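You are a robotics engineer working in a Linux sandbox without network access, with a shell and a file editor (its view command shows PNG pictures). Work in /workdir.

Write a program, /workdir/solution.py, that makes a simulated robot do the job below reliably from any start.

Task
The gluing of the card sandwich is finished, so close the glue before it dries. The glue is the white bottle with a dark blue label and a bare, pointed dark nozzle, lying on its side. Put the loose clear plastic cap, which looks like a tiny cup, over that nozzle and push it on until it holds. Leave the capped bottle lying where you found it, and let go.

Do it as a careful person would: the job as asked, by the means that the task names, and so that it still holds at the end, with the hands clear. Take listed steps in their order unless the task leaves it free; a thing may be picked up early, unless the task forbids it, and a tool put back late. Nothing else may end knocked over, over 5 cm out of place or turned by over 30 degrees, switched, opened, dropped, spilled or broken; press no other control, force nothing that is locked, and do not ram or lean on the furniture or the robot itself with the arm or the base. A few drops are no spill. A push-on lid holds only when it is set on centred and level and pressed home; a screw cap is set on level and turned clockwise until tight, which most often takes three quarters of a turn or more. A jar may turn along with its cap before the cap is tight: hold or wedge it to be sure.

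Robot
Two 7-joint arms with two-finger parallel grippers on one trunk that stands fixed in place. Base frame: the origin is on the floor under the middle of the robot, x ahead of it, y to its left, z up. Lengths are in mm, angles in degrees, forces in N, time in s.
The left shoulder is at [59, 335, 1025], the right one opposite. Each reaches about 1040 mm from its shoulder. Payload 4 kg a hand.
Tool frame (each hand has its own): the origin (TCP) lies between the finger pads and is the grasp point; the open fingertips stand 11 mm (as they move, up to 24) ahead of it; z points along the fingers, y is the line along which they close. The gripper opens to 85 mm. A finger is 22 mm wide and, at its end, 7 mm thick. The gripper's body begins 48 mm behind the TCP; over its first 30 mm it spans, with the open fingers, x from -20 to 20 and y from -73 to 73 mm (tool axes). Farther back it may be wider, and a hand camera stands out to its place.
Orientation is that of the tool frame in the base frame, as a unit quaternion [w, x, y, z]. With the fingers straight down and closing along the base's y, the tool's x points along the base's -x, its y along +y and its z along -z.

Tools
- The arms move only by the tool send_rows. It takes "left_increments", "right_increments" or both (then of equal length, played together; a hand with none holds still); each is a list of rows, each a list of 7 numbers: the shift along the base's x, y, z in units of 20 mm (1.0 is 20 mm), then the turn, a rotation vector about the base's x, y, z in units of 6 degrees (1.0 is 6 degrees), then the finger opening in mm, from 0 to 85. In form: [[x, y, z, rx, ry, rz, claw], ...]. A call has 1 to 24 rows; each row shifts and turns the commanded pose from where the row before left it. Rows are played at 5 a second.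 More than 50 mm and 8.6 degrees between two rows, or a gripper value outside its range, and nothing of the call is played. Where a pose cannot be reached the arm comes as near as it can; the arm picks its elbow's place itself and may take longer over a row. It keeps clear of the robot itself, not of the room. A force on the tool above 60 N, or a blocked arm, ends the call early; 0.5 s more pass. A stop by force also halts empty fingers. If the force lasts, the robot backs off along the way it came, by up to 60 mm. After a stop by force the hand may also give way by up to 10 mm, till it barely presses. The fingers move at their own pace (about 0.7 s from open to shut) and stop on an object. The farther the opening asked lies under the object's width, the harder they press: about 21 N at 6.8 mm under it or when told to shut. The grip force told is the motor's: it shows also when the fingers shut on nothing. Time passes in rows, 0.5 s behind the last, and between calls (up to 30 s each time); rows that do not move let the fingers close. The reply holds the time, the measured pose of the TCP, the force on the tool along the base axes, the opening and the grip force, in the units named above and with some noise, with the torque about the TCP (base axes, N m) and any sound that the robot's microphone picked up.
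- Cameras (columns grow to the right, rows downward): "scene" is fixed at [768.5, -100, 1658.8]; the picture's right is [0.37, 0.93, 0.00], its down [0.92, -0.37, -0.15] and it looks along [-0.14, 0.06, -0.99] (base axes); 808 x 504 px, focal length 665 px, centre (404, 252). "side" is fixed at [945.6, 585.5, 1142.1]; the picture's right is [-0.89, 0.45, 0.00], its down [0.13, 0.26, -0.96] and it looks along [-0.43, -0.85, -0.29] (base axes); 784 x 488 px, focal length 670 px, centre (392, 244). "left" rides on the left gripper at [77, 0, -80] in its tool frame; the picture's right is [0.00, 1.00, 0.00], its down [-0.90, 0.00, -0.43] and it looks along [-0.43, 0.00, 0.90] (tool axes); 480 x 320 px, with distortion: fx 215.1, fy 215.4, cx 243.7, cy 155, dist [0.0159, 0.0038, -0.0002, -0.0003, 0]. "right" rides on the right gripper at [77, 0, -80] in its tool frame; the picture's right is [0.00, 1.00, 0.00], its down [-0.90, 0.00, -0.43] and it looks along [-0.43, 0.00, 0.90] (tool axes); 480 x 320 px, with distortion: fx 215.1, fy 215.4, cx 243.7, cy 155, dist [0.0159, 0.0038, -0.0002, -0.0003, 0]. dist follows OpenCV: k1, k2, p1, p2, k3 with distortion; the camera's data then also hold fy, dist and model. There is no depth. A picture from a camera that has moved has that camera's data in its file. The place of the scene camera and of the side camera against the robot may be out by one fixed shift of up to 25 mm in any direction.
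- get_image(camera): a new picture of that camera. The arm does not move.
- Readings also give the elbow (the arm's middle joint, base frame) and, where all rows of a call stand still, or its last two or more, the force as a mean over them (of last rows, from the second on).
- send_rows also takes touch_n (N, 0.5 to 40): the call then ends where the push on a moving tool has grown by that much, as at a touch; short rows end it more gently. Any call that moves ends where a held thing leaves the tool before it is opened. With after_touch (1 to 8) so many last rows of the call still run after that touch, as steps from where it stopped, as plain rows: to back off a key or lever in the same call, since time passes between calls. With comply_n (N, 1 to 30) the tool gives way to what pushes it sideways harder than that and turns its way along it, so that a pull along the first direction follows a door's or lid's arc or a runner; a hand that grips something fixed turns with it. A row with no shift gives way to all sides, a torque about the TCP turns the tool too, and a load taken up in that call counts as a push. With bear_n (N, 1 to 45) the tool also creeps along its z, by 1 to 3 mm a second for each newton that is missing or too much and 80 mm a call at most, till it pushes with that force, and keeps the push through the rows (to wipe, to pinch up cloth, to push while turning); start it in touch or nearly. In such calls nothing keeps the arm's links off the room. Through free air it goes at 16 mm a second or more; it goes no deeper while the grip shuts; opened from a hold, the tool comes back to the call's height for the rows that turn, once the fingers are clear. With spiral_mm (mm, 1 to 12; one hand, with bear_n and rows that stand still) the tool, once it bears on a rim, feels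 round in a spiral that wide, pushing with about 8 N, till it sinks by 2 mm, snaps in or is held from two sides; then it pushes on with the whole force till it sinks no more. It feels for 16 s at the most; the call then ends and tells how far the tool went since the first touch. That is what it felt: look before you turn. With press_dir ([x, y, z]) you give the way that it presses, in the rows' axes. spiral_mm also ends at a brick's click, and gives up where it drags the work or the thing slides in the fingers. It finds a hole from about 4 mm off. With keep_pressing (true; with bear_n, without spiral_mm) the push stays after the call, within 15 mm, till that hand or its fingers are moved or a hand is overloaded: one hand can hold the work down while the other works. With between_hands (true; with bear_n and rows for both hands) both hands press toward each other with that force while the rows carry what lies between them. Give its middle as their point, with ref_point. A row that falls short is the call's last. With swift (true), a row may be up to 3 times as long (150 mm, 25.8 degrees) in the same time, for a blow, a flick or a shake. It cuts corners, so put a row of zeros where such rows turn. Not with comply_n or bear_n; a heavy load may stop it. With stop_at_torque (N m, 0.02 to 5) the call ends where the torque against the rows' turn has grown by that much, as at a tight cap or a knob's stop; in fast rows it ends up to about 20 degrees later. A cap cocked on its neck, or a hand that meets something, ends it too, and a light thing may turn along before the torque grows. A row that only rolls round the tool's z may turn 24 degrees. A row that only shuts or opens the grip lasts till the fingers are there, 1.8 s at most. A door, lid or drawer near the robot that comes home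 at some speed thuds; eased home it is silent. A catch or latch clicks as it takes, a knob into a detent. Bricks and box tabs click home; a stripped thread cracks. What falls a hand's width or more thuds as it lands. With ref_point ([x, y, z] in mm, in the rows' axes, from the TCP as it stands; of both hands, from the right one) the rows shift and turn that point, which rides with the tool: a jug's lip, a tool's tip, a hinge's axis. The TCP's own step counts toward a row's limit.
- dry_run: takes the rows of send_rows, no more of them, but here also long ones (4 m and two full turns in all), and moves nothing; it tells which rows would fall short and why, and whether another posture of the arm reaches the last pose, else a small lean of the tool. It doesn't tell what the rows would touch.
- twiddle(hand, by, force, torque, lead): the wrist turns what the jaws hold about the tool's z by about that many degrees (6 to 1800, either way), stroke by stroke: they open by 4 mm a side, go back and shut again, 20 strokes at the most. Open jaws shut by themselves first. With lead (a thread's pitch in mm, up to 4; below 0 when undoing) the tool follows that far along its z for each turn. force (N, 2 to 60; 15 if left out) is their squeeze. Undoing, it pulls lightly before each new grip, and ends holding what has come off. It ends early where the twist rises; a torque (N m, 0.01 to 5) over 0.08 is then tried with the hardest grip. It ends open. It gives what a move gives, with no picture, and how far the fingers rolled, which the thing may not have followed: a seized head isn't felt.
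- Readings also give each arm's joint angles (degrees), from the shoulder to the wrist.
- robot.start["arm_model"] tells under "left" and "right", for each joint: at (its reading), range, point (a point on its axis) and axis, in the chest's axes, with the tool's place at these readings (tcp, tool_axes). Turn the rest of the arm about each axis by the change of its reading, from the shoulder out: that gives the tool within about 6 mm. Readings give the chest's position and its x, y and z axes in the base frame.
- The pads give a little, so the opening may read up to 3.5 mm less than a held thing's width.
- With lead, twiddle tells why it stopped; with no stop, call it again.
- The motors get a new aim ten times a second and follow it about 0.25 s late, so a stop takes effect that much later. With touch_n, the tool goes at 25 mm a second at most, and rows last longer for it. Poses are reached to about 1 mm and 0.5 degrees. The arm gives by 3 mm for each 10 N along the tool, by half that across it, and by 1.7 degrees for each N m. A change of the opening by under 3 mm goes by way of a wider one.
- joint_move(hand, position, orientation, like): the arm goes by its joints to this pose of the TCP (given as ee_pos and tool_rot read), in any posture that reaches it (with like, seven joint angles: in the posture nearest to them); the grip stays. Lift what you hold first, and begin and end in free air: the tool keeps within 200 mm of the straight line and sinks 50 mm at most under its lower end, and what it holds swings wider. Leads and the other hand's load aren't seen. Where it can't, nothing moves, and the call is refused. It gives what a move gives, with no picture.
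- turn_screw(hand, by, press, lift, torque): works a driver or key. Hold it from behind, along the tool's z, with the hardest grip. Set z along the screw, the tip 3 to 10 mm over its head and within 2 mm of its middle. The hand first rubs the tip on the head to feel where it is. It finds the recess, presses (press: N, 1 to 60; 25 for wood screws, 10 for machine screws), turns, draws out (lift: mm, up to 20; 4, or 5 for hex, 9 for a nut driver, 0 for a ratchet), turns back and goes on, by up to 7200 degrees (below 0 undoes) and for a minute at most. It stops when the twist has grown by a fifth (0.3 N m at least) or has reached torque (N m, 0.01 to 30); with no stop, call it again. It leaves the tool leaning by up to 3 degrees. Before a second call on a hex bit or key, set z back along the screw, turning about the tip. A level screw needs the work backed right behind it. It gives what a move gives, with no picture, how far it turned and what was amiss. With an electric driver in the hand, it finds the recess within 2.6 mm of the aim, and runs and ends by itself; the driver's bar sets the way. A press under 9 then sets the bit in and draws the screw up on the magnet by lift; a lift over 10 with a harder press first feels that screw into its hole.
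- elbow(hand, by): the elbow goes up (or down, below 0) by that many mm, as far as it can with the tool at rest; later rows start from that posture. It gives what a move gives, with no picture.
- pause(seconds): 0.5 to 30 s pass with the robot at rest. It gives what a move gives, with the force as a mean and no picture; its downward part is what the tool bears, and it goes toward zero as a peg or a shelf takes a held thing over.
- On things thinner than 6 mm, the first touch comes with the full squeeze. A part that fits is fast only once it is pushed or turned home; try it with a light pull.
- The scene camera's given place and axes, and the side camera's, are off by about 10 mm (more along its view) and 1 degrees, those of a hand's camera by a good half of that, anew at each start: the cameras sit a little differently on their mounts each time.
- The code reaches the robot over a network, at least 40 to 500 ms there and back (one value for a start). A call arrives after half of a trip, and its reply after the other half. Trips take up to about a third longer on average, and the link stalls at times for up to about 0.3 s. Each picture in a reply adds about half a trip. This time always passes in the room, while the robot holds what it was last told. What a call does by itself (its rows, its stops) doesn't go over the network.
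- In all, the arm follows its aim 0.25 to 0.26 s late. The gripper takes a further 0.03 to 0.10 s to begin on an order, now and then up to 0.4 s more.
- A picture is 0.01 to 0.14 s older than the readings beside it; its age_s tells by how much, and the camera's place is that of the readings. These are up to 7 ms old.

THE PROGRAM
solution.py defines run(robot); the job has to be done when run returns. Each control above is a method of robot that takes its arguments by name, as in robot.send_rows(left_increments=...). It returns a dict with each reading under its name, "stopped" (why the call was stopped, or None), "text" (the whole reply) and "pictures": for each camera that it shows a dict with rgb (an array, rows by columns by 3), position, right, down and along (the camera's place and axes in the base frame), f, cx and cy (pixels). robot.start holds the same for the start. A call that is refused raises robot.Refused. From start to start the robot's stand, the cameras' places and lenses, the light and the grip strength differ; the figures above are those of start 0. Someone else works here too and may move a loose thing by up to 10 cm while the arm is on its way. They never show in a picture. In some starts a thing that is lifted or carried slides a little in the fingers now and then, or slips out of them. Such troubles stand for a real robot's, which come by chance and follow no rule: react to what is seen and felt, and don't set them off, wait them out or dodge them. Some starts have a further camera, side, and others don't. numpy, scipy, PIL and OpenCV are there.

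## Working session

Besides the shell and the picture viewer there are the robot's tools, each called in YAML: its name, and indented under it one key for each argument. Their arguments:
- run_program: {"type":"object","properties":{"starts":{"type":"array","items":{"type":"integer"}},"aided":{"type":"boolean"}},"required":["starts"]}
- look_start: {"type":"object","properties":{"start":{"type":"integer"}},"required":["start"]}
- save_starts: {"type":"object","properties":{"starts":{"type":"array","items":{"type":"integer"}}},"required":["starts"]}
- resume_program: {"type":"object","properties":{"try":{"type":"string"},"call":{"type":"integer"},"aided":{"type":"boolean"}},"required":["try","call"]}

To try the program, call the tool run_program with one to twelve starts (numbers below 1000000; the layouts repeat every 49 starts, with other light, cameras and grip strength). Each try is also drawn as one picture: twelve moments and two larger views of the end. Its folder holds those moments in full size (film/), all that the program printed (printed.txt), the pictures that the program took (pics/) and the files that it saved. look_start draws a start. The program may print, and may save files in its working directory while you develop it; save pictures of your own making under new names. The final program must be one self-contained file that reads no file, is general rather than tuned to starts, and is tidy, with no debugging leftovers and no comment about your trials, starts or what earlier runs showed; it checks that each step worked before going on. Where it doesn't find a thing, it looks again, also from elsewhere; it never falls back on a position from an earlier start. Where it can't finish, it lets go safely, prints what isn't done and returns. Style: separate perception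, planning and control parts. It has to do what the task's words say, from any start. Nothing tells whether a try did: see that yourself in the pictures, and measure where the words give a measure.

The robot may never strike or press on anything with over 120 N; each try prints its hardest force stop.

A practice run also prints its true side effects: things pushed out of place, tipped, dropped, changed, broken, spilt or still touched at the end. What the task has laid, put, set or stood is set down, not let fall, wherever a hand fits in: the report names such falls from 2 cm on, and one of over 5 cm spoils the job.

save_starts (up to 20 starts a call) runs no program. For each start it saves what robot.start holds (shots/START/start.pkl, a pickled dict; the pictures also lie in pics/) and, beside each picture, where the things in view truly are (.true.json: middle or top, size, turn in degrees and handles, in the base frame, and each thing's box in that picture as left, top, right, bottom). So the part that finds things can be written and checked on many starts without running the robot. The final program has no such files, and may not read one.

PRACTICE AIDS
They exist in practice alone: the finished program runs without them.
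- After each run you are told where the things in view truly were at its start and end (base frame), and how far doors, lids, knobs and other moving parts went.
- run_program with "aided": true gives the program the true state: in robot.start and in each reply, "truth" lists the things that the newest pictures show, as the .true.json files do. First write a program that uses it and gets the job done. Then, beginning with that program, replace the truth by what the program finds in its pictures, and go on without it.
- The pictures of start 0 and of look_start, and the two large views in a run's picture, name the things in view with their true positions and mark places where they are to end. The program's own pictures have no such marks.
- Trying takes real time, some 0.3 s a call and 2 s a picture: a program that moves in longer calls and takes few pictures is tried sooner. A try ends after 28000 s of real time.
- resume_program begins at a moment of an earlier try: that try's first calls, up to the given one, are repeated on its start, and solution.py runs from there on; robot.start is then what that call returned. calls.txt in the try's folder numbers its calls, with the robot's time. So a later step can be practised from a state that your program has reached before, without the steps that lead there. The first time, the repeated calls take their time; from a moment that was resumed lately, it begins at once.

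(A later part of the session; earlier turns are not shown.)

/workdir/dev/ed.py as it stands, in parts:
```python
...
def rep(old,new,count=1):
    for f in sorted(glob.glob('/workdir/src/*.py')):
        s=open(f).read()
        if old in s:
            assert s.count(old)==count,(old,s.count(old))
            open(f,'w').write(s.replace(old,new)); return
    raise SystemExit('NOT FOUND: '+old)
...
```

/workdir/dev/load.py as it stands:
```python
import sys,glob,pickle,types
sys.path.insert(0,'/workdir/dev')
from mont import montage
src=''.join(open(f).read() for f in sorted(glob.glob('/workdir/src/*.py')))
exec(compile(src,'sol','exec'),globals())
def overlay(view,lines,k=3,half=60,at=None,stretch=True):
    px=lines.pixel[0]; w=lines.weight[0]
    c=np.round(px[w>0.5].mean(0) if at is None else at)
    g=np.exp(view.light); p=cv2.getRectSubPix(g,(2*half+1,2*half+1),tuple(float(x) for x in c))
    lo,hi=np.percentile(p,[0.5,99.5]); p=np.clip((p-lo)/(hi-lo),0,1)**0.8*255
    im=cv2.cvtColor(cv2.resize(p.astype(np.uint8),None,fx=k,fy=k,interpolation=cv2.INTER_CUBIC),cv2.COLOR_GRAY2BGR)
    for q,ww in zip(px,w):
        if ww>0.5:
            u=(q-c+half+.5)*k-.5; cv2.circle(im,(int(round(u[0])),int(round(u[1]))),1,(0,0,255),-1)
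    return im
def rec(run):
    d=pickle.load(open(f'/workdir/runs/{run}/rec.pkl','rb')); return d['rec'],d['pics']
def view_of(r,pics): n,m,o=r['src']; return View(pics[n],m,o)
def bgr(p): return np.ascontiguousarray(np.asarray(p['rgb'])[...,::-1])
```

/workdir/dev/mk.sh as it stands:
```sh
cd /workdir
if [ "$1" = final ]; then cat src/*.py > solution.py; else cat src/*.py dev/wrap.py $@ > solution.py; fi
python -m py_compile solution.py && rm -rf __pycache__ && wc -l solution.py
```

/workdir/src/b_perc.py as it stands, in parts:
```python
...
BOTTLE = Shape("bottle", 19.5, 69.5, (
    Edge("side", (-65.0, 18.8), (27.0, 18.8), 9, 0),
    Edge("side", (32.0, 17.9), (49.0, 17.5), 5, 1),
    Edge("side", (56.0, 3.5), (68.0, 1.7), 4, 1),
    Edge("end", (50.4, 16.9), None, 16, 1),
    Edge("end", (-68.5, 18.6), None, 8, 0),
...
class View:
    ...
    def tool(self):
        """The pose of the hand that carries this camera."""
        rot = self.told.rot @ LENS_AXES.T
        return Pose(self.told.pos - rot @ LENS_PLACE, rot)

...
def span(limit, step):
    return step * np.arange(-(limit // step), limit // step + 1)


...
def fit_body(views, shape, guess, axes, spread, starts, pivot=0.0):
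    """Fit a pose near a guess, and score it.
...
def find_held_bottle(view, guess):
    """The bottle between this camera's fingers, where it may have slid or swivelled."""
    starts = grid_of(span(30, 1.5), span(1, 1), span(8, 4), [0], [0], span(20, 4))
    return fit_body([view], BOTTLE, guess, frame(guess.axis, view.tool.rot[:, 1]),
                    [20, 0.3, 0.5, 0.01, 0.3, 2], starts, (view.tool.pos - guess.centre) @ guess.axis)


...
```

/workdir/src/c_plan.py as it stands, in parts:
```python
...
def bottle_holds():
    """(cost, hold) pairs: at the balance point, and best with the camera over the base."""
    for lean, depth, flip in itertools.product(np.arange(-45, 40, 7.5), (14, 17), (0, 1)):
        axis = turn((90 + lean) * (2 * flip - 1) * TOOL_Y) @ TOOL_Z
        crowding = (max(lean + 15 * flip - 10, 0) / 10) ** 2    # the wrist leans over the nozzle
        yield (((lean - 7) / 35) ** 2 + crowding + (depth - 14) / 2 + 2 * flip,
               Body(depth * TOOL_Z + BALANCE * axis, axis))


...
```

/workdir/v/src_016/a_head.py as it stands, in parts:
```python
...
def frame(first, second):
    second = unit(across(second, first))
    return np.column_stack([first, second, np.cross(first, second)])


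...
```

```bash
cd /workdir && cat src/e_task.py; cat dev/wrap.py dev/sum.py dev/x_drop.py dev/ed.py
```

```text
# =============================================================================
# The job
# =============================================================================

ATTEMPTS = 14
SEEN_FAINTLY, GLIMPSED, SEEN, SEEN_SHARPLY = 0.18, 0.33, 0.40, 0.68     # outline scores
WORK_AREA = np.array([550.0, 0.0, 0.0]), 600.0      # the middle and radius of what is searched
STANCES = ((80, 0, 60, 58), (70, 90, 55, 56), (110, 0, 45, 66), (70, -90, 55, 56))
AIMS = ((0, 0.2), (0, 0.2), (0.6, 0.5), (-0.6, 0.5), (0, -0.5), (0, 0.2), (0.9, -0.3), (-0.9, -0.3))


class Item:
    """The bottle or the cap, and what is known of it."""

    def __init__(self, shape):
        self.shape, self.name = shape, shape.name
        self.hand = None        # the hand that deals with it
        self.place = None       # the Body where it was last known to be
        self.untouched = False  # whether it was seen resting there and left alone since
        self.hold = None        # the Body in that hand's frame, while it is held
        self.home = None        # the Body where it was first seen


class Job:
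    def __init__(self, robot):
        self.link = Link(robot)
        self.hands = [Hand(self.link, "left"), Hand(self.link, "right")]
        self.items = self.cap, self.bottle = Item(CAP), Item(BOTTLE)
        self.table = -np.inf
        self.overviews = {}     # each hand's view of the table before anything was touched
        self.capped = self.returned = False

    def do(self):
        """Work through the steps; after a trouble, go on from what is then in hand."""
        for _ in range(ATTEMPTS):
            try:
                if not self.cap.hand:
                    self.survey()
                if not self.capped:
                    self.fetch_cap()
                    self.fetch_bottle()
                    self.join()
                self.put_back()
                return
            except Trouble as trouble:
                print(f"Trouble: {trouble}.")
                self.note_grips()

    # ---- moving about -------------------------------------------------------

    def note_grips(self):
        """Note where the held things are; returns those that are held no longer."""
        held = [item for item in self.items if item.hold]
        for item in held:
            item.place = to_base(item.hand.pose, item.hold)
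            item.hold = item.hold if item.hand.loaded else None
        return [item for item in held if not item.hold]

    def check_grips(self):
        for item in self.note_grips():
            raise Trouble(f"the {item.name} is not between the fingers")

    def lying(self):
        """The things that rest on the table on their own."""
        loose = [self.bottle] if self.capped else self.items
        return [item for item in loose if item.place and not item.hold]

    def balls(self, hand):
        """The room that a hand and its load take up."""
        return np.vstack([hand_balls(hand.opening)] + [
            body_balls(item.shape, item.hold) for item in self.items
            if item.hold and item.hand is hand])

    def route(self, hand, pose, then=()):
        """A route to a pose that the arm can follow, and go on from as given; or None."""
        things = [item.place.centre for item in self.lying()]
        routes = plan_routes(hand.arm, hand.pose, pose, self.balls(hand), self.table, things,
                             keep_level=self.bottle.hold and self.bottle.hand is hand)
        return next((route for route in routes if hand.can_follow([*route, *then])), None)

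    def travel(self, hand, route):
        try:
            hand.move(route, CARRY if hand.loaded else TRAVEL)
        finally:
            self.check_grips()

    def go(self, hand, poses):
        """Go to the first of some poses that can be reached; tells whether one could."""
        route = next(filter(None, (self.route(hand, pose) for pose in poses)), None)
        if route:
            self.travel(hand, route)
        return bool(route)

    def make_room(self, hand, place):
        """Move the other hand to its own side of a place where this one is to work."""
        other, = (each for each in self.hands if each is not hand)
        lacking = 230 - (other.pose.pos - place) @ other.arm.aside
        if lacking > 10:
            self.go(other, [shifted(other.pose, share * (lacking + 30) * other.arm.aside)
                            for share in (1, 0.7, 0.4)])

    def unwind(self, hand):
        """Free an empty hand's wrist, high over the table; tells whether it was wound up."""
        if not hand.wound:
            return False
        high = plan_lookouts(hand.arm)[0]
        self.go(hand, [shifted(hand.pose, (high.pos - hand.pose.pos) * UP), high, hover(hand.pose)])
        with contextlib.suppress(Trouble):
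            hand.unwind(high)
        return not hand.wound

    # ---- finding things -----------------------------------------------------

    def on_table(self, place):
        return level(place) + (self.table + REST_HEIGHT) * UP

    def far_views(self, hands):
        """Sets of views of the whole work area, one for each hand, each from somewhere else."""
        for poses in zip(*(plan_lookouts(hand.arm) for hand in hands)):
            for hand, pose in zip(hands, poses):
                self.make_room(hand, pose.pos)
                self.go(hand, [pose])
            yield [hand.look() for hand in hands]

    def survey(self):
        """Measure the table's height, find both things, and give each to a hand."""
        for views in self.far_views(self.hands):
            height, match = find_table(*views)
            if match > 0.25:
                break
        else:
            raise Trouble("the table top was not made out")
        self.table, self.overviews = height, dict(zip(self.hands, views))
        bottle, cap = self.bottle, self.cap
        self.search(bottle)
        bottle.home = bottle.home or self.first_seen(bottle)
        self.search(cap)
        cap.home = cap.place
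        cap_is_left = cap.home.centre[1] > bottle.home.centre[1]
        cap.hand, bottle.hand = self.hands if cap_is_left else self.hands[::-1]

    def first_seen(self, item):
        """Where the overviews show a thing that someone may have moved since."""
        found = self.glimpses(item, self.overviews.values(), (item.place.centre, 160))
        first, score = max(found, key=lambda sighting: sighting.score, default=(None, 0))
        return first if score > SEEN and not agree(first, item.place, 10, 6) else item.place

    def glimpses(self, item, views, area=WORK_AREA):
        return [sighting for view in views
                for sighting in find_resting([view], item.shape, self.table, *area)
                if sighting.score > GLIMPSED]

    def likely_places(self, item, hands):
        """Where a thing was, then where something looks like it or has newly come to lie."""
        if item.place:
            yield self.on_table(item.place.centre)
        else:
            yield from best_places(self.glimpses(item, self.overviews.values()))
        for number, views in enumerate(self.far_views(hands)):
            yield from best_places(self.glimpses(item, views))
            if number == 0:
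                earlier = self.overviews[hands[0]]
                yield from best_places(find_changes(views[0], earlier, self.table, *WORK_AREA))
        yield from best_places(self.glimpses(item, [View(self.link.picture("scene"))]))

    def search(self, item):
        """Look at one likely place after another from close by, till the thing is seen."""
        hands, tried = [item.hand] if item.hand else self.hands, []
        for hand in hands:
            if hand.opening < WIDE_OPEN:
                self.draw_back(hand)
        for place in self.likely_places(item, hands):
            if all(norm(place - other) > 40 for other in tried):
                tried.append(place)
                hand = min(hands, key=lambda each: norm(place - each.arm.shoulder))
                if self.examine(item, hand, place):
                    return
        raise Trouble(f"the {item.name} was not found")

    def examine(self, item, hand, place):
        """Look at a place from one side after another; tells whether the thing is there."""
        views = []
        self.make_room(hand, place)
        for stance in STANCES:
            poses = plan_close_look(hand.arm, place, stance)
            if self.go(hand, poses) or (self.unwind(hand) and self.go(hand, poses)):
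                views.append(hand.look())
                found = find_resting(views[-1:], item.shape, self.table, place, 130)
                if self.note_place(item, found, SEEN):
                    return True
                if found and found[0].score > SEEN:
                    place = found[0].body.centre
        if item is self.bottle or len(views) < 3:
            return False
        plain = [unpatterned(view, set(views) - {view}, self.table) for view in views]
        found = find_resting(plain, unshaded(CAP), self.table, place, 50)
        return self.note_place(item, found[:1], SEEN_FAINTLY)

    def note_place(self, item, sightings, least):
        """Take the best sighting for a thing's place if it is good enough and has no rival."""
        sure = bool(sightings) and sightings[0].score > least and not has_rival(sightings)
        if sure:
            item.place, item.untouched = sightings[0].body, True
            self.table += (item.place.centre[2] - REST_HEIGHT - self.table) / 2
        return sure

    def still_there(self, item):
        """Whether a new picture shows a thing where it was; its place is then refined."""
        found = find_resting([item.hand.look()], item.shape, self.table, item.place.centre, 60)
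        same = [sighting for sighting in found if agree(sighting.body, item.place, 5, 5)
                and sighting.score > found[0].score - 0.08]
        return self.note_place(item, same, SEEN)

    # ---- taking and setting down --------------------------------------------

    def rake(self, item):
        """Roll a thing that lies too far off to be gripped toward the robot."""
        hand = item.hand
        item.untouched = False
        for start, end in plan_rakes(hand.arm, item.place):
            route = self.route(hand, shifted(start, 30 * UP), then=[start, end])
            if route:
                self.travel(hand, route)
                hand.set_opening(4)
                hand.feel(start.pos - hand.pose.pos, 2, APPROACH)
                hand.feel(end.pos - start.pos, 3, APPROACH)
                hand.shift(30 * UP, CARRY)
                return
        raise Trouble(f"the {item.name} cannot be reached")

    def hover_over(self, item, plan):
        """Go to where the best possible grasp begins; returns that grasp, or None."""
        others = [body_balls(each.shape, each.place) for each in self.lying() if each is not item]
        self.make_room(item.hand, item.place.centre)
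        for grasp in plan(item.place, np.vstack([NO_BALLS] + others)):
            route = self.route(item.hand, hover(grasp.pose), then=[grasp.pose])
            if route:
                self.travel(item.hand, route)
                return grasp
        return None

    def reach_over(self, item, plan):
        """Hover over a thing once two looks agree on its place; returns the grasp to make."""
        steady = False
        for _ in range(8):
            expected = item.place
            grasp = self.hover_over(item, plan)
            if grasp and (steady or self.still_there(item)):
                return grasp._replace(pose=carried(grasp.pose, expected, item.place))
            if not grasp and not self.unwind(item.hand):
                self.rake(item)
            self.search(item)
            steady = agree(expected, item.place, 5, 8)
        raise Trouble(f"the {item.name} did not come to lie still within reach")

    def take(self, item, plan):
        """Grip a thing where it rests; `plan` gives the grasps for its place and obstacles."""
        hand = item.hand
        if not item.untouched:
            self.search(item)
        grasp = self.reach_over(item, plan)
        item.untouched = False
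        hand.set_opening(grasp.opening)
        hand.follow([hover(grasp.pose, 35), grasp.pose], APPROACH, touch_n=4)
        if norm(hand.pose.pos - grasp.pose.pos) > 5:
            raise Trouble(f"the fingers met something on their way to the {item.name}")
        if item is self.bottle and not self.capped:
            hand.grip_gently(2 * BOTTLE.radius)
        else:
            hand.set_opening(FIRM_GRIP)
        if not hand.loaded:
            raise Trouble(f"the fingers missed the {item.name}")
        item.hold = grasp.hold

    def draw_back(self, hand):
        """Open the fingers, at first only as far as the table allows, and draw them back."""
        hand.set_opening(max(hand.opening, 50))
        hand.follow([hover(hand.pose, 60)], CARRY)
        hand.set_opening(WIDE_OPEN)

    def rests(self, item):
        """(cost, body) pairs of a thing set down at its home."""
        home = item.home._replace(centre=self.on_table(item.home.centre))
        return (bottle_rests if item is self.bottle else cap_rests)(item.hand.arm, home)

    def set_down(self, item):
        """Lower a held thing onto the table, at its home if that can be reached, and let go."""
        hand, goals = item.hand, self.rests(item)
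        placings = [(extra, *hand.arm.placing(item.hold, goal, self.table - 3))
                    for extra, goal in goals]
        ranked = cheapest([(extra + cost, pose) for extra, cost, pose in placings], len(goals))
        self.go(hand, [shifted(pose, 12 * UP) for _, pose in ranked])
        height = lowest(hand.pose, self.balls(hand)) - self.table
        if not hand.feel(-(max(height, 0) + 20) * UP, 2):
            raise Trouble(f"no table was felt under the {item.name}")
        hand.follow([shifted(hand.pose, UP)], APPROACH)
        item.place, item.hold = to_base(hand.pose, item.hold), None
        self.draw_back(hand)

    def fetch_cap(self):
        """Take the cap from behind; one that lies awkwardly is first turned over."""
        cap, arm = self.cap, self.cap.hand.arm

        def plan(body, obstacles):
            yield from plan_grasps(arm, cap_holds(), body, [(0, body)], obstacles)
            yield from plan_grasps(arm, turnover_holds(), body, self.rests(cap), obstacles)

        for _ in range(4):
            if cap.hold and fit_for_joining(cap.hold):
                return
            if cap.hold:
                self.set_down(cap)
            self.take(cap, plan)
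        raise Trouble("the cap was not turned the right way")

    def fetch_bottle(self):
        """Take the bottle at its balance point, in a way that allows laying it back."""
        bottle = self.bottle

        def plan(body, obstacles):
            return plan_grasps(bottle.hand.arm, bottle_holds(), body, self.rests(bottle), obstacles)

        if bottle.hold and not balanced(bottle.hold):
            self.set_down(bottle)
        if not bottle.hold:
            self.take(bottle, plan)

    def measure_bottle(self):
        """See how the bottle now sits between the fingers."""
        bottle = self.bottle
        view = bottle.hand.look()
        body, score = find_held_bottle(view, to_base(view.tool, bottle.hold))
        if score > 0.2:
            bottle.place, bottle.hold = body, to_tool(view.tool, body)

    # ---- joining ------------------------------------------------------------

    def meetings(self):
        bottle, cap = self.bottle, self.cap
        meetings = plan_meetings(bottle.hand.arm, bottle.hold, cap.hand.arm, cap.hold,
                                 (bottle.home.centre, cap.home.centre), self.table)
        if not meetings:
            self.set_down(bottle)
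            raise Trouble("the hands cannot meet as they hold the things")
        return meetings

    def inspect_cap(self, waiting):
        """Measure the cap between the fingers against the bare table."""
        cap, measures = self.cap, []
        for pose in plan_inspections(cap.hand.arm, cap.hold, waiting, self.table):
            if self.go(cap.hand, [pose]):
                view = cap.hand.look()
                body, score = find_held_cap(view, to_base(view.tool, cap.hold))
                measures.append((-score, to_tool(view.tool, body)))
                if score > SEEN_SHARPLY:
                    break
        clear = [hold for cost, hold in cheapest(measures, 1) if -cost > SEEN]
        cap.hold = clear[0] if clear else cap.hold
        if not (clear and fit_for_joining(cap.hold)):
            self.set_down(cap)
            raise Trouble("the cap sat badly between the fingers")

    def bring_together(self):
        """Hold the bottle out, and the cap in line with it a little way off."""
        bottle, cap = self.bottle, self.cap
        for meeting in self.meetings():
            if self.route(cap.hand, meeting.cap_pose) and self.route(bottle.hand, meeting.bottle_pose):
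                break
        else:
            raise Trouble("the hands cannot reach a place to meet")
        waiting = to_base(meeting.cap_pose, cap.hold)
        self.inspect_cap(waiting)
        presented = to_base(meeting.bottle_pose, bottle.hold)
        pose = meeting.bottle_pose
        for _ in range(3):
            if not self.go(bottle.hand, [pose]):
                raise Trouble("the bottle cannot be held out")
            self.measure_bottle()
            if agree(bottle.place, presented, 12, 5):
                break
            pose = carried(bottle.hand.pose, bottle.place, presented)
        pose = carried(meeting.cap_pose, to_base(meeting.cap_pose, cap.hold),
                       cap_before(bottle.place, STAND_OFF))
        if not self.go(cap.hand, [pose]):
            raise Trouble("the cap cannot be brought before the nozzle")

    def sight_collar(self):
        """Measure the bottle's place by looking through the cap."""
        bottle, cap = self.bottle, self.cap
        view = cap.hand.look()
        expected = to_base(view.tool, cap.hold)
        body, score = track_held_cap(view, expected)
        if score < SEEN or not agree(body, expected, 10, 3):
            raise Trouble("the cap has slid between the fingers")
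        cap.place, cap.hold = body, to_tool(view.tool, body)
        bottle.place, score = find_collar(view, bottle.place)
        if score < GLIMPSED:
            raise Trouble("the collar was not seen through the cap")
        bottle.hold = to_tool(bottle.hand.pose, bottle.place)

    def cap_route(self, places):
        """The poses of the cap's hand that take the cap through some places."""
        return [carried(self.cap.hand.pose, self.cap.place, place) for place in places]

    def slide_on(self):
        """Slide the cap over the collar to its seat; where its rim catches, aim anew."""
        bottle, cap = self.bottle, self.cap
        self.sight_collar()
        for aim in AIMS:
            cap.hand.move(self.cap_route([cap_before(bottle.place, ENTRY_GAP)]), APPROACH, touch_n=3)
            self.sight_collar()
            entry = self.cap_route(plan_entry(bottle.place, aim))
            touched = (cap.hand.follow(entry, CREEP, touch_n=2.5)
                       or cap.hand.feel(-10 * bottle.place.axis, 2.5))
            self.check_grips()
            if not touched:
                raise Trouble("the cap did not come to its seat")
            if gap_between(bottle.place, cap.place) < -SEAT_DEPTH / 2:
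                return
        raise Trouble("the cap's rim kept catching on the collar")

    def press_home(self):
        """Press harder and harder till the cap snaps on, and try it with a pull."""
        hand, inward = self.cap.hand, -self.bottle.place.axis
        for force in (13, 18, 24):
            hand.feel((10 + 2.5 * force) * inward, force, APPROACH)
            self.check_grips()
            if self.link.heard_snap:
                break
        if not hand.feel(-25 * inward, 3 if self.link.heard_snap else 8):
            raise Trouble("the cap does not hold")

    def join(self):
        bottle, cap = self.bottle, self.cap
        self.bring_together()
        waiting, gentle = cap.hand.pose, bottle.hand.opening
        self.link.heard_snap = False
        try:
            self.slide_on()
            bottle.hand.set_opening(gentle - 3.3)   # firmer only now that the nozzle is covered
            self.press_home()
            self.capped, cap.hold = True, None
            cap.hand.set_opening(56)
        finally:
            if bottle.hand.opening < gentle and not self.capped:
                bottle.hand.set_opening(gentle)
            out = (waiting.pos - cap.hand.pose.pos) @ bottle.place.axis
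            cap.hand.shift(max(out, 0) * bottle.place.axis)
        self.draw_back(cap.hand)
        self.measure_bottle()
        self.make_room(bottle.hand, bottle.hand.pose.pos)

    # ---- finishing ----------------------------------------------------------

    def put_back(self):
        """Lay the capped bottle where it was found, and see that it lies there."""
        bottle = self.bottle
        for _ in range(3):
            if bottle.hold:
                self.set_down(bottle)
            self.search(bottle)
            self.returned = agree(bottle.place, bottle.home, 38, 20)
            if self.returned:
                return
            self.fetch_bottle()
        raise Trouble("the bottle did not stay in its place")

    def withdraw(self):
        """Set down whatever is still held, and take the hands clear."""
        for item in self.items:
            if item.hold:
                with contextlib.suppress(Trouble):
                    self.set_down(item)
        for hand in self.hands:
            with contextlib.suppress(Trouble):
                if hand.loaded:
                    hand.feel(-70 * UP, 2)
                if hand.opening < WIDE_OPEN:
                    self.draw_back(hand)
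                self.go(hand, [resting_pose(hand.arm), shifted(hand.pose, 100 * UP)])


def run(robot):
    job = Job(robot)
    job.do()
    job.withdraw()
    if not job.capped:
        print("Not done: the cap is not on the glue bottle.")
    elif not job.returned:
        print("Not done: the capped bottle was not seen lying where it was found.")
    else:
        print("Done: the glue is closed and lies where it was found.")


# ---- development logging ----
import pickle as _pk, time as _time, sys as _sys
np.set_printoptions(precision=1, suppress=True, linewidth=200)
_LOG = open('log.txt', 'w'); _REC = []; _TRUTH = {}; _N = [0]; _PICS = {}
def _log(*a): print(*a, file=_LOG, flush=True)
def _f(v): return '(' + ' '.join(f'{x:.1f}' for x in v) + ')'
def _b(b): return _f(b.centre) + f' h{np.degrees(np.arctan2(b.axis[1], b.axis[0])):.0f} p{np.degrees(np.arcsin(np.clip(b.axis[2], -1, 1))):.0f}'
def _t(n):
    t = _TRUTH.get(n)
    return f"{_f(t['centre'])} y{t.get('yaw')} t{t.get('tilt')} #{t['n']}" if t else ''
def _where():
    f = _sys._getframe(); names = []
    while f:
        if isinstance(f.f_locals.get('self'), Job) and f.f_code.co_name not in ('do', 'go', 'travel', 'route', '<genexpr>'): names.append(f.f_code.co_name)
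        f = f.f_back
    return '>'.join(names[::-1][-2:])
_call = Link.call
def _logged(self, tool, **kw):
    _N[0] += 1
    r = _call(self, tool, **kw)
    for t in r.get('truth') or []:
        if tool == 'get_image' and t['name'] in ('glue bottle', 'clear glue cap'): _TRUTH[t['name'].split()[-1]] = dict(t, n=_N[0])
    if tool == 'send_rows':
        h = 'left' if 'left_increments' in kw else 'right'; o = 'right' if h == 'left' else 'left'
        _log(f"{_N[0]} t{r['time']:.0f} {_where()} {h[0].upper()} n{len(kw[h + '_increments'])} {_f(r[h + '_ee_pos'])} F{_f(r[h + '_contact_force'])} ask{kw[h + '_increments'][-1][6]:.1f} w{r[h + '_grip_width']} g{r[h + '_grip_force']} og{r[o + '_grip_force']} j{[int(x) for x in r[h + '_joint angles'][3:]]}", kw.get('touch_n', ''), r['stopped'] or '', r.get('heard', ''), 'SHORT' if 'out of reach' in r['text'] else '')
    elif tool == 'dry_run':
        if 'short' in r['text']: _log(_N[0], _where(), 'dry', r['text'][:150])
    elif tool == 'get_image':
        p = r['pictures'][kw['camera']]; p['n'] = _N[0]; _PICS[_N[0]] = p
    return r
Link.call = _logged
_vinit = View.__init__
def _vi(self, picture, mount=np.zeros(6), opening=None):
    _vinit(self, picture, mount, opening); self.src = (picture.get('n'), mount, opening)
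View.__init__ = _vi
def _hook(name, show):
    fn = globals()[name]
    def g(*a, **k):
        t = _time.process_time(); r = fn(*a, **k); t = _time.process_time() - t
        vs = a[0] if isinstance(a[0], list) else [a[0]]
        if vs and isinstance(vs[0], View) and name not in ('find_table', 'find_mount'):
            _REC.append(dict(fn=name, src=vs[0].src, srcs=[v.src for v in vs], where=_where(), args=[x.name if isinstance(x, Shape) else x.src if isinstance(x, View) else tuple(x) if isinstance(x, tuple) else x for x in a[1:]], truth=dict(_TRUTH)))
        _log(f'  {_N[0]} {name} {t:.1f}s', show(r, *a))
        return r
    globals()[name] = g
_hook('find_mount', lambda r, *a: _f(r))
_hook('find_table', lambda r, *a: f'{r[0]:.1f} {r[1]:.2f}')
_hook('find_resting', lambda r, v, s, *a: s.name + ' ' + (f'{_b(r[0][0])} {r[0][1]:.2f} next ' + ' '.join(f'{x[1]:.2f}' for x in [y for y in r if not agree(y[0], r[0][0], 8, 20)][:2]) if r else 'none') + ' T' + _t(s.name))
_hook('find_held_cap', lambda r, v, g: f'{_b(r[0])} {r[1]:.2f} slid{_f((r[0].centre - g.centre) @ frame(g.axis, v.tool.rot[:, 1]))} {angle(r[0].axis, g.axis):.1f} T' + _t('cap'))
_hook('find_held_bottle', lambda r, v, g: f'{_b(r[0])} {r[1]:.2f} slid{_f((r[0].centre - g.centre) @ frame(g.axis, v.tool.rot[:, 1]))} {angle(r[0].axis, g.axis):.1f} T' + _t('bottle'))
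_hook('find_collar', lambda r, v, g: f'{_b(r[0])} {r[1]:.2f} moved{_f((r[0].centre - g.centre) @ frame(g.axis, UP))} T' + _t('bottle') + ' C' + _t('cap'))
_hook('find_changes', lambda r, *a: ' '.join(f'{_f(b.centre[:2])}{s:.1f}' for b, s in sorted(r, key=lambda x: -x[1])[:4]) + ' T' + _t('cap'))
_hook('track_held_cap', lambda r, v, g: f'{r[1]:.2f} slid{_f((r[0].centre - g.centre) @ frame(g.axis, v.tool.rot[:, 1]))} {angle(r[0].axis, g.axis):.1f}')
_hook('plan_grasps', lambda r, *a: ' | '.join(f'{g.cost:.1f} o{g.opening} z{_f(g.pose.rot[:, 2])} ' + _b(g.hold) for g in r[:1]))
_hook('plan_meetings', lambda r, ba, bh, *a: ' | '.join(f'{m.cost:.1f} {_b(to_base(m.bottle_pose, bh))} zb{_f(m.bottle_pose.rot[:, 2])} zc{_f(m.cap_pose.rot[:, 2])}' for m in r[:1]))
_tinit = Trouble.__init__
Trouble.__init__ = lambda self, m: (_tinit(self, m), _log('!!', _where(), m))[0]
_run = run
def run(robot):
    try: _run(robot)
    finally: _pk.dump(dict(rec=_REC, pics=_PICS), open('rec.pkl', 'wb'))
    try: robot.send_rows(left_increments=[[0, 0, 0, 0, -1.3, 0, 85]] * 20); robot.get_image(camera='left')
    except Exception: pass
import sys,re,glob
for f in sorted(glob.glob(f'/workdir/runs/{sys.argv[1]}_*/log.txt'),key=lambda s:int(s.split('start')[1].split('/')[0])):
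    L=open(f).read().split('\n'); out=[]
    for l in L:
        if l.startswith('!!') and 'not between' not in l and 'stopped: dropped' not in l and 'left the tool' not in l:
            out.append(re.sub(r'the \w+ hand was stopped: stopped in row \d+ |the ','',l[3:])[:75])
        m=re.match(r'\d+ t\d+ \w+>(slide_on|press_home|rake) .*\] ([\d.]+) ?(\w*)',l)
        if m and (m[1]!='rake' or m[2]=='3') and (m[1]!='slide_on' or m[2]!='3'): out.append({'s':'s','p':'p'+m[2],'r':'RAKE'}[m[1][0]]+('' if m[3] else '~'))
    t=[l.split()[1] for l in L if re.match(r'\d+ t\d',l)][-1]
    last=open(f.replace('log.txt','printed.txt')).read().strip().split('\n')[-1][:40]
    print(f.split('/')[-2][4:],t,' '.join(o if len(o)<6 else f'[{o}]' for o in out),'|',last[:4] if last.startswith('Done') else last)


# ---- development: let things fall at random moments of a carry ----
_rng = np.random.default_rng(int(_time.time() * 1000) % 2 ** 32)
_left = {'left': _rng.integers(1, 3), 'right': _rng.integers(0, 3)}
_call2 = Link.call
def _dropping(self, tool, **kw):
    if tool == 'send_rows' and 'touch_n' not in kw:
        h = 'left' if 'left_increments' in kw else 'right'; rows = kw[h + '_increments']
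        if _left[h] and len(rows) > 5 and rows[0][6] < 40 and self.readings[h + '_grip_force'] > 2 and self.readings[h + '_grip_width'] > 34 and _rng.random() < len(rows) / (20 if h == 'left' else 70):
            _left[h] -= 1; k = _rng.integers(2, len(rows) - 1)
            _log('!! DROP', h, _where())
            _call2(self, tool, **{h + '_increments': rows[:k] + [r[:6] + [46.0] for r in rows[k:k + 2]]})
            r = _call2(self, tool, **{h + '_increments': [[0] * 6 + [rows[0][6]]] * 2})
            r['stopped'] = 'dropped'; return r
    return _call2(self, tool, **kw)
Link.call = _dropping
import glob
def rep(old,new,count=1):
    for f in sorted(glob.glob('/workdir/src/*.py')):
        s=open(f).read()
        if old in s:
            assert s.count(old)==count,(old,s.count(old))
            open(f,'w').write(s.replace(old,new)); return
    raise SystemExit('NOT FOUND: '+old)
def between(a,b,new):
    for f in sorted(glob.glob('/workdir/src/*.py')):
        s=open(f).read()
        if a in s:
            i=s.index(a); j=s.index(b,i+1) if b else len(s)
            open(f,'w').write(s[:i]+new+s[j:]); return
    raise SystemExit('NOT FOUND: '+a)
```

```bash
cd /workdir && cp -r src v/src_023 && cat dev/lg.py dev/t_hb.py; ls runs | tail -30; python dev/lg.py '!!' 023 | cut -c1-170
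```

```text
import sys,re,glob
pat=sys.argv[1]
for run in sys.argv[2:]:
    print('==',run)
    for l in open(f'/workdir/runs/{run.split("/")[-1]}/log.txt'):
        if re.search(pat,l):
            l=re.sub(r'; the commanded pose.*?(one|the tool \w+)|stopped in row |\(\w+ hand\): |\(1 is at the shoulder\)| by as much as was asked|the force on the tool |find_| \d+\.\ds| #\d+|hand would fall short','',l)
            if 'j' not in pat[-1:]: l=re.sub(r' j\[.*?\]','',l)
            print(l.replace('.0 ',' ').replace('.0)',')').strip()[:190])
from load import *
np.set_printoptions(precision=1,suppress=True,linewidth=160)
S=[]
for run in sorted(glob.glob('runs/01[48]_*')+glob.glob('runs/02[23]_*')):
    R,P=rec(run.split('/')[-1]); rs=[r for r in R if r['fn']=='find_held_bottle' and 'bottle' in r['truth']]
    for r in rs[:1]+rs[-1:]: S.append((view_of(r,P),Body(*r['args'][0]),r['truth']['bottle'],r is rs[-1]))
def fit(view,guess,sp,sinks):
    starts = grid_of(span(30, 1.5), span(1, 1), sinks, [0], [0], span(20, 4))
    return fit_body([view], BOTTLE, guess, frame(guess.axis, view.tool.rot[:, 1]), sp, starts, (view.tool.pos - guess.centre) @ guess.axis)
for sp,sinks in (([20, 0.3, 0.5, 0.01, 0.3, 2],span(8,4)),([20, 0.3, 3, 0.01, 0.3, 2],span(15,3)),([20, 0.3, 8, 0.01, 0.3, 1],span(15,3))):
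  for sink in (0,10):
    E=[]
    for v,g,t,capped in S[::1]:
        b,s=fit(v,g._replace(centre=g.centre-sink*unit(across(v.tool.rot[:,2],g.axis))),sp,sinks)
        E.append([*((b.centre-t['centre'])@frame(g.axis,UP)),angle(b.axis,UP)-t['tilt'],s,angle(g.axis,UP)-t['tilt']])
    print(sp,sink,len(E),*np.percentile(E,[0,5,50,95,100],axis=0).T[[0,1,3,4,5]])
018_start1
018_start10
018_start15
018_start16
018_start2
018_start3
018_start9
019_start1
020_start10
021_start10
022_start1
022_start18
022_start19
022_start20
022_start21
022_start22
022_start23
022_start9
023_start24
023_start25
023_start26
023_start27
023_start28
023_start29
023_start30
023_start31
023_start32
023_start33
023_start34
023_start35
== 023Traceback (most recent call last):
  File "/workdir/dev/lg.py", line 5, in <module>
    for l in open(f'/workdir/runs/{run.split("/")[-1]}/log.txt'):
             ~~~~^^^^^^^^^^^^^^^^^^^^^^^^^^^^^^^^^^^^^^^^^^^^^^^
FileNotFoundError: [Errno 2] No such file or directory: '/workdir/runs/023/log.txt'
```

```bash
cd /workdir && grep -l '!!.*\(not between\|left the tool\)' runs/0{1,2}*/log.txt; cut -c1-220 runs/023_*start33/log.txt | sed -n 30,130p
```

```text
runs/011_start7/log.txt
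runs/011_start8/log.txt
runs/012_start0/log.txt
runs/012_start12/log.txt
runs/012_start15/log.txt
runs/012_start9/log.txt
runs/014_start16/log.txt
runs/014_start9/log.txt
runs/017_start0/log.txt
runs/018_start0/log.txt
runs/018_start15/log.txt
runs/018_start16/log.txt
runs/018_start2/log.txt
runs/018_start3/log.txt
runs/022_start18/log.txt
runs/022_start19/log.txt
runs/022_start20/log.txt
runs/022_start21/log.txt
runs/022_start22/log.txt
runs/022_start23/log.txt
runs/022_start9/log.txt
runs/023_start33/log.txt
  24 find_mount 1.0s (-7.6 2.9 -1.0 -0.1 -0.1 -0.0)
  24 find_resting 1.2s bottle (839.9 -162.4 779.7) h-114 p-0 0.61 next 0.23 0.21 T(841.0 -163.0 779.0) y155.0 t90 #24
25 t87 fetch_bottle>take R n3 (824.9 -157.4 845.7) F(-0.6 1.2 0.3) ask64.0 w64.4 g0.1 og25.6 j[45, 110, -69, -99]    
26 t91 fetch_bottle>take R n15 (841.6 -148.6 795.2) F(1.1 -0.2 0.8) ask64.0 w64.4 g0.1 og25.5 j[39, 109, -66, -102] 4   
27 t92 fetch_bottle>take R n3 (841.7 -148.6 795.6) F(-0.2 -0.4 0.3) ask37.3 w38.4 g5.2 og25.5 j[39, 109, -66, -102]    
  28 plan_meetings 0.2s 4.1 (847.8 -84.7 802.8) h110 p8 zb(0.4 0.0 -0.9) zc(0.7 -0.5 -0.5)
30 join>bring_together dry right hand would fall short: row 4, 5, 6, 7, 8, 9, 10, 11 (row 4: joint 4 at its end (1 is at the shoulder); short by 4.0 mm and 8.0 degrees; another 
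31 join>bring_together dry right hand would fall short: row 3, 4, 5, 6, 7, 8, 9, 10, 11, 12, 13, 14, 15 (row 3: joint 4 at its end (1 is at the shoulder); short by 3.0 mm and 10
32 join>bring_together dry right hand would fall short: row 6, 7, 8, 9, 10, 11 (row 6: joint 7 at its end (1 is at the shoulder); short by 3.0 mm and 14.0 degrees; another postu
33 join>bring_together dry right hand would fall short: row 4, 5, 6, 7, 8, 9, 10, 11, 12, 13, 14 (row 4: joint 4 at its end (1 is at the shoulder); short by 6.0 mm and 19.0 degr
34 join>bring_together dry right hand would fall short: row 7, 8, 9, 10, 11 (row 7: joint 7 at its end (1 is at the shoulder); short by 13.0 mm and 18.0 degrees; another posture
35 join>bring_together dry right hand would fall short: row 4, 5, 6, 7, 8, 9, 10, 11, 12, 13 (row 4: joint 4 at its end (1 is at the shoulder); short by 3.0 mm and 6.0 degrees; 
36 join>bring_together dry right hand would fall short: row 6, 7, 8, 9, 10 (row 6: joint 7 at its end (1 is at the shoulder); short by 6.0 mm and 18.0 degrees; another posture o
39 t99 bring_together>inspect_cap L n17 (772.0 105.2 819.6) F(0.4 0.6 -0.2) ask32.0 w39.9 g25.8 og5.4 j[98, 26, -35, -113]    
  40 find_held_cap 0.2s (782.9 98.7 810.5) h-70 p-30 0.67 slid(1.8 -0.3 0.4) 1.7 T(782.0 98.0 811.0) y-22.0 t59 #40
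42 t102 bring_together>inspect_cap L n5 (769.8 100.2 819.2) F(-0.1 -0.2 -0.3) ask32.0 w39.9 g25.8 og5.0 j[95, -15, -18, -124]    
  43 find_held_cap 0.2s (783.8 98.9 811.4) h-40 p-26 0.86 slid(1.6 -0.2 0.5) 1.0 T(783.0 98.0 812.0) y7.0 t64 #43
44 join>bring_together dry right hand would fall short: row 4, 5, 6, 7, 8, 9, 10, 11 (row 4: joint 4 at its end (1 is at the shoulder); short by 4.0 mm and 8.0 degrees; another 
45 join>bring_together dry right hand would fall short: row 3, 4, 5, 6, 7, 8, 9, 10, 11, 12, 13, 14, 15 (row 3: joint 4 at its end (1 is at the shoulder); short by 3.0 mm and 10
46 join>bring_together dry right hand would fall short: row 6, 7, 8, 9, 10, 11 (row 6: joint 7 at its end (1 is at the shoulder); short by 5.0 mm and 14.0 degrees; another postu
47 join>bring_together dry right hand would fall short: row 4, 5, 6, 7, 8, 9, 10, 11, 12, 13, 14 (row 4: joint 4 at its end (1 is at the shoulder); short by 6.0 mm and 19.0 degr
48 join>bring_together dry right hand would fall short: row 7, 8, 9, 10, 11 (row 7: joint 7 at its end (1 is at the shoulder); short by 13.0 mm and 18.0 degrees; another posture
49 join>bring_together dry right hand would fall short: row 4, 5, 6, 7, 8, 9, 10, 11, 12, 13 (row 4: joint 4 at its end (1 is at the shoulder); short by 3.0 mm and 6.0 degrees; 
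50 join>bring_together dry right hand would fall short: row 6, 7, 8, 9, 10 (row 6: joint 7 at its end (1 is at the shoulder); short by 6.0 mm and 18.0 degrees; another posture o
52 t105 join>bring_together R n24 (841.8 -140.9 812.4) F(0.7 0.0 -0.5) ask37.3 w37.0 g0.0 og25.4 j[39, 112, -65, -69]  stopped in row 8 (right hand): the held thing left the tool; the commanded pose is now the measured o
!! join>bring_together the right hand was stopped: stopped in row 8 (right hand): the held thing left the tool; the commanded pose is now the measured one
!! bring_together>check_grips the bottle is not between the fingers
53 t107 search>draw_back R n3 (841.9 -141.0 812.6) F(0.4 0.1 -0.2) ask50.0 w50.2 g0.1 og25.7 j[39, 112, -65, -69]    
54 t109 search>draw_back R n6 (819.7 -147.5 873.0) F(-0.9 0.7 -0.5) ask50.0 w50.2 g0.0 og25.6 j[46, 114, -68, -66]    
55 t110 search>draw_back R n3 (819.4 -148.2 873.5) F(0.2 0.2 0.6) ask85.0 w85.0 g0.0 og25.8 j[46, 114, -68, -66]    
57 t115 search>examine R n19 (772.6 -174.0 839.6) F(0.5 1.0 -0.2) ask85.0 w85.0 g0.1 og26.0 j[103, 27, -41, -54]    
  58 find_mount 1.5s (-7.6 2.8 -1.0 -0.1 -0.1 -0.0)
  58 find_resting 1.5s bottle (851.8 -165.5 779.6) h-105 p-0 0.70 next 0.40 0.28 T(852.0 -165.0 779.0) y165.0 t90 #58
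  58 plan_grasps 0.4s 4.1 o64 z(0.4 0.2 -0.9) (-16.4 0.0 12.6) h180 p-15
60 t122 reach_over>hover_over R n11 (829.9 -161.2 843.2) F(-0.6 0.2 -0.3) ask85.0 w85.0 g0.1 og26.0 j[50, 118, -58, -85]    
  61 find_resting 1.2s bottle (851.1 -164.8 779.5) h-105 p-0 0.64 next 0.35 0.24 T(852.0 -165.0 779.0) y165.0 t90 #61
62 t125 fetch_bottle>take R n3 (829.7 -160.7 843.5) F(0.2 -0.4 0.4) ask64.0 w64.3 g0.0 og26.0 j[50, 118, -58, -85]    
63 t128 fetch_bottle>take R n15 (848.8 -151.5 794.5) F(0.4 -0.2 -0.7) ask64.0 w64.3 g0.2 og25.3 j[44, 116, -57, -88] 4   
64 t130 fetch_bottle>take R n3 (849.0 -151.4 794.9) F(0.1 0.4 0.1) ask37.3 w39.4 g5.7 og25.8 j[44, 117, -56, -88]    
  65 plan_meetings 0.1s 4.0 (847.8 -84.7 802.2) h110 p8 zb(0.4 0.0 -0.9) zc(0.7 -0.5 -0.5)
67 join>bring_together dry right hand would fall short: row 4, 5, 6, 7, 8, 9, 10, 11, 12 (row 4: joint 4 at its end (1 is at the shoulder); short by 2.0 mm and 4.0 degrees; anot
68 join>bring_together dry right hand would fall short: row 3, 4, 5, 6, 7, 8, 9, 10, 11, 12, 13, 14, 15 (row 3: joint 4 at its end (1 is at the shoulder); short by 3.0 mm and 7.
69 join>bring_together dry right hand would fall short: row 6, 7, 8, 9, 10, 11, 12 (row 6: joint 7 at its end (1 is at the shoulder); short by 1.0 mm and 3.0 degrees; another po
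70 join>bring_together dry right hand would fall short: row 4, 5, 6, 7, 8, 9, 10, 11, 12, 13, 14, 15 (row 4: joint 4 at its end (1 is at the shoulder); short by 7.0 mm and 16.0 
71 join>bring_together dry right hand would fall short: row 7, 8, 9, 10, 11, 12 (row 7: joint 7 at its end (1 is at the shoulder); short by 3.0 mm and 7.0 degrees; another postu
72 join>bring_together dry right hand would fall short: row 4, 5, 6, 7, 8, 9, 10, 11, 12, 13, 14 (row 4: joint 4 at its end (1 is at the shoulder); short by 3.0 mm and 5.0 degre
73 join>bring_together dry right hand would fall short: row 6, 7, 8, 9, 10 (row 6: joint 7 at its end (1 is at the shoulder); short by 4.0 mm and 12.0 degrees; another posture o
76 t135 bring_together>inspect_cap L n7 (770.6 107.1 821.0) F(0.6 -0.4 -0.2) ask32.0 w39.9 g25.4 og6.1 j[98, 30, -37, -120]    
  77 find_held_cap 0.2s (781.3 100.3 812.3) h-70 p-32 0.63 slid(-0.2 0.2 0.0) 0.4 T(781.0 100.0 813.0) y-23.0 t58 #77
79 t137 bring_together>inspect_cap L n5 (769.0 100.2 818.4) F(0.4 0.5 0.5) ask32.0 w39.9 g25.7 og6.4 j[95, -11, -17, -126]    
  80 find_held_cap 0.2s (782.4 99.1 810.8) h-41 p-27 0.85 slid(-0.0 0.0 -0.0) 0.2 T(782.0 98.0 811.0) y5.0 t62 #80
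81 join>bring_together dry right hand would fall short: row 4, 5, 6, 7, 8, 9, 10, 11, 12 (row 4: joint 4 at its end (1 is at the shoulder); short by 2.0 mm and 4.0 degrees; anot
82 join>bring_together dry right hand would fall short: row 3, 4, 5, 6, 7, 8, 9, 10, 11, 12, 13, 14, 15 (row 3: joint 4 at its end (1 is at the shoulder); short by 3.0 mm and 7.
83 join>bring_together dry right hand would fall short: row 6, 7, 8, 9, 10, 11, 12 (row 6: joint 7 at its end (1 is at the shoulder); short by 1.0 mm and 3.0 degrees; another po
84 join>bring_together dry right hand would fall short: row 4, 5, 6, 7, 8, 9, 10, 11, 12, 13, 14, 15 (row 4: joint 4 at its end (1 is at the shoulder); short by 7.0 mm and 16.0 
85 join>bring_together dry right hand would fall short: row 7, 8, 9, 10, 11, 12 (row 7: joint 7 at its end (1 is at the shoulder); short by 3.0 mm and 7.0 degrees; another postu
86 join>bring_together dry right hand would fall short: row 4, 5, 6, 7, 8, 9, 10, 11, 12, 13, 14 (row 4: joint 4 at its end (1 is at the shoulder); short by 3.0 mm and 5.0 degre
87 join>bring_together dry right hand would fall short: row 6, 7, 8, 9, 10 (row 6: joint 7 at its end (1 is at the shoulder); short by 4.0 mm and 12.0 degrees; another posture o
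89 t142 join>bring_together R n24 (847.4 -129.6 827.1) F(0.0 -0.4 -0.5) ask37.3 w36.9 g0.0 og25.7 j[42, 130, -55, -4]  stopped in row 18 (right hand): the held thing left the tool; the commanded pose is now the measured 
!! join>bring_together the right hand was stopped: stopped in row 18 (right hand): the held thing left the tool; the commanded pose is now the measured one
!! bring_together>check_grips the bottle is not between the fingers
90 t144 search>draw_back R n3 (847.9 -129.8 827.3) F(-0.1 0.4 -0.1) ask50.0 w50.4 g0.1 og25.7 j[42, 130, -55, -4]    
91 t146 search>draw_back R n6 (822.7 -135.7 887.0) F(0.4 -1.0 0.6) ask50.0 w49.8 g0.1 og25.4 j[48, 131, -58, -2]    
92 t148 search>draw_back R n3 (822.9 -135.7 886.5) F(0.2 0.4 -0.8) ask85.0 w85.5 g0.1 og26.3 j[48, 131, -58, -2]    
94 t153 search>examine R n24 (794.8 -149.2 847.9) F(-0.1 0.0 0.2) ask85.0 w85.5 g0.0 og26.0 j[92, 49, -25, -37]    
95 t155 search>examine R n7 (787.9 -151.5 839.0) F(0.2 -0.3 -0.7) ask85.0 w85.5 g0.0 og25.5 j[99, 26, -34, -46]    
  96 find_resting 1.5s bottle (892.6 -115.8 780.2) h-41 p-0 0.60 next 0.22 0.21 T(893.0 -116.0 780.0) y49.0 t90 #96
98 t158 hover_over>make_room L n4 (769.0 144.1 817.6) F(-2.1 0.1 -0.1) ask32.0 w39.9 g26.1 og0.0 j[99, -8, -24, -125]    
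  98 plan_grasps 0.3s 11.0 o48 z(0.3 0.4 -0.9) (-17.0 0.0 17.0) h180 p0
100 t164 reach_over>hover_over R n24 (855.6 -131.2 843.5) F(0.1 -0.1 0.5) ask85.0 w85.5 g0.0 og25.5 j[34, 117, -65, -28]    
101 t165 reach_over>hover_over R n1 (855.6 -131.4 843.1) F(0.0 -0.4 -0.1) ask85.0 w85.5 g0.1 og25.7 j[34, 117, -65, -28]    
  102 find_resting 1.1s bottle (891.9 -115.2 779.6) h-41 p-0 0.47 next 0.22 0.17 T(893.0 -116.0 780.0) y49.0 t90 #102
103 t168 fetch_bottle>take R n3 (855.6 -131.4 843.3) F(-1.0 1.1 0.4) ask48.0 w47.8 g0.2 og25.5 j[34, 117, -65, -28]    
104 t172 fetch_bottle>take R n16 (872.8 -110.1 794.5) F(0.3 0.9 0.2) ask48.0 w47.8 g0.1 og25.9 j[24, 116, -64, -33] 4   
105 t174 fetch_bottle>take R n3 (872.9 -110.0 794.8) F(0.2 0.4 0.1) ask37.3 w39.3 g5.0 og26.1 j[24, 116, -64, -33]    
  106 plan_meetings 0.2s 3.1 (847.8 -84.7 802.3) h90 p8 zb(0.4 0.1 -0.9) zc(0.4 -0.7 -0.6)
108 join>bring_together dry right hand would fall short: row 2, 3, 4, 5, 6, 7, 8, 9 (row 2: joint 4 at its end (1 is at the shoulder); short by 1.0 mm and 8.0 degrees; another po
109 join>bring_together dry right hand would fall short: row 4, 5, 6, 7, 8, 9, 10, 11, 12, 13, 14, 15, 16 (row 4: joint 4 at its end (1 is at the shoulder); short by 1.0 mm and 7
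110 join>bring_together dry right hand would fall short: row 2, 3, 4, 5, 6, 7, 8 (row 2: joint 4 at its end (1 is at the shoulder); short by 2.0 mm and 4.0 degrees; another postu
111 join>bring_together dry right hand would fall short: row 5, 6, 7, 8, 9, 10, 11, 12, 13, 14, 15, 16 (row 5: joint 4 at its end (1 is at the shoulder); short by 3.0 mm and 8.0 
112 join>bring_together dry right hand would fall short: row 4 (row 4: joint 4 at its end (1 is at the shoulder); short by 14.0 mm and 12.0 degrees; another posture of the arm re
113 join>bring_together dry right hand would fall short: row 6, 7, 8, 9, 10, 11, 12, 13, 14, 15, 16 (row 6: joint 4 at its end (1 is at the shoulder); short by 1.0 mm and 3.0 deg
116 t179 bring_together>inspect_cap L n10 (841.7 120.2 823.1) F(-0.2 -0.3 -1.0) ask32.0 w39.9 g25.4 og5.1 j[72, 79, -39, -147]    
  117 find_held_cap 0.2s (849.0 110.8 813.8) h-90 p-31 0.85 slid(0.0 0.1 0.0) 0.2 T(848.0 110.0 814.0) y-37.0 t58 #117
118 join>bring_together dry right hand would fall short: row 2, 3, 4, 5, 6, 7, 8, 9 (row 2: joint 4 at its end (1 is at the shoulder); short by 1.0 mm and 8.0 degrees; another po
119 join>bring_together dry right hand would fall short: row 4, 5, 6, 7, 8, 9, 10, 11, 12, 13, 14, 15, 16 (row 4: joint 4 at its end (1 is at the shoulder); short by 1.0 mm and 7
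120 join>bring_together dry right hand would fall short: row 2, 3, 4, 5, 6, 7, 8 (row 2: joint 4 at its end (1 is at the shoulder); short by 2.0 mm and 4.0 degrees; another postu
121 join>bring_together dry right hand would fall short: row 5, 6, 7, 8, 9, 10, 11, 12, 13, 14, 15, 16 (row 5: joint 4 at its end (1 is at the shoulder); short by 3.0 mm and 8.0 
122 join>bring_together dry right hand would fall short: row 4 (row 4: joint 4 at its end (1 is at the shoulder); short by 14.0 mm and 12.0 degrees; another posture of the arm re
123 join>bring_together dry right hand would fall short: row 6, 7, 8, 9, 10, 11, 12, 13, 14, 15, 16 (row 6: joint 4 at its end (1 is at the shoulder); short by 1.0 mm and 3.0 deg
125 t184 join>bring_together R n24 (852.7 -105.0 820.7) F(-0.4 0.6 -0.3) ask37.3 w37.3 g0.0 og26.0 j[39, 127, -56, 48]  stopped in row 18 (right hand): the held thing left the tool; the commanded pose is now the measured
!! join>bring_together the right hand was stopped: stopped in row 18 (right hand): the held thing left the tool; the commanded pose is now the measured one
!! bring_together>check_grips the bottle is not between the fingers
126 t186 search>draw_back R n3 (852.6 -105.6 820.0) F(0.3 0.0 0.7) ask50.0 w49.9 g0.1 og25.4 j[39, 127, -55, 48]    
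127 t188 search>draw_back R n6 (825.3 -119.9 881.3) F(0.0 -0.4 0.2) ask50.0 w49.9 g0.1 og25.8 j[48, 128, -57, 51]    
128 t189 search>draw_back R n3 (825.4 -120.0 881.3) F(0.4 0.2 0.2) ask85.0 w85.3 g0.0 og26.0 j[48, 128, -57, 51]    
130 t191 examine>make_room L n5 (841.5 169.3 823.6) F(0.2 0.1 -0.6) ask32.0 w39.9 g25.7 og0.2 j[72, 81, -43, -146]    
131 search>examine dry right hand would fall short: row 10, 11 (row 10: joint 5, 7 at its end (1 is at the shoulder); short by 5.0 mm and 11.0 degrees; another posture of th
133 t197 search>examine R n24 (805.1 -115.4 851.6) F(-0.3 0.4 -0.7) ask85.0 w85.3 g0.1 og25.8 j[85, 72, -22, -21]    
134 t200 search>examine R n13 (794.8 -113.2 836.9) F(0.1 -0.1 -0.4) ask85.0 w85.3 g0.0 og26.1 j[95, 23, -30, -40]    
  135 find_resting 1.3s bottle (886.0 -101.8 780.0) h18 p-0 0.60 next 0.29 0.24 T(886.0 -101.0 780.0) y108.0 t90 #135
```

```bash
cd /workdir && PYTHONPATH=dev python - <<'E'
from ed import *
rep('(14, 17), (0, 1)):','(8, 11, 14, 17), (0, 1)):')
rep('(depth - 14) / 2 + 2 * flip','(depth - 8) / 3 + 2 * flip')
rep('span(8, 4), [0], [0], span(20, 4))','span(15, 3), [0], [0], span(20, 4))')
rep('''    return fit_body([view], BOTTLE, guess, frame(guess.axis, view.tool.rot[:, 1]),
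                    [20, 0.3, 0.5, 0.01, 0.3, 2], starts, (view.tool.pos - guess.centre) @ guess.axis)
''','''    axes, pads = frame(guess.axis, view.tool.rot[:, 1]), (view.tool.pos - guess.centre) @ guess.axis
    return fit_body([view], BOTTLE, guess, axes, [20, 0.3, 3, 0.01, 0.3, 2], starts, pads)
''')
E
sh dev/mk.sh
```

```text
1510 solution.py
```

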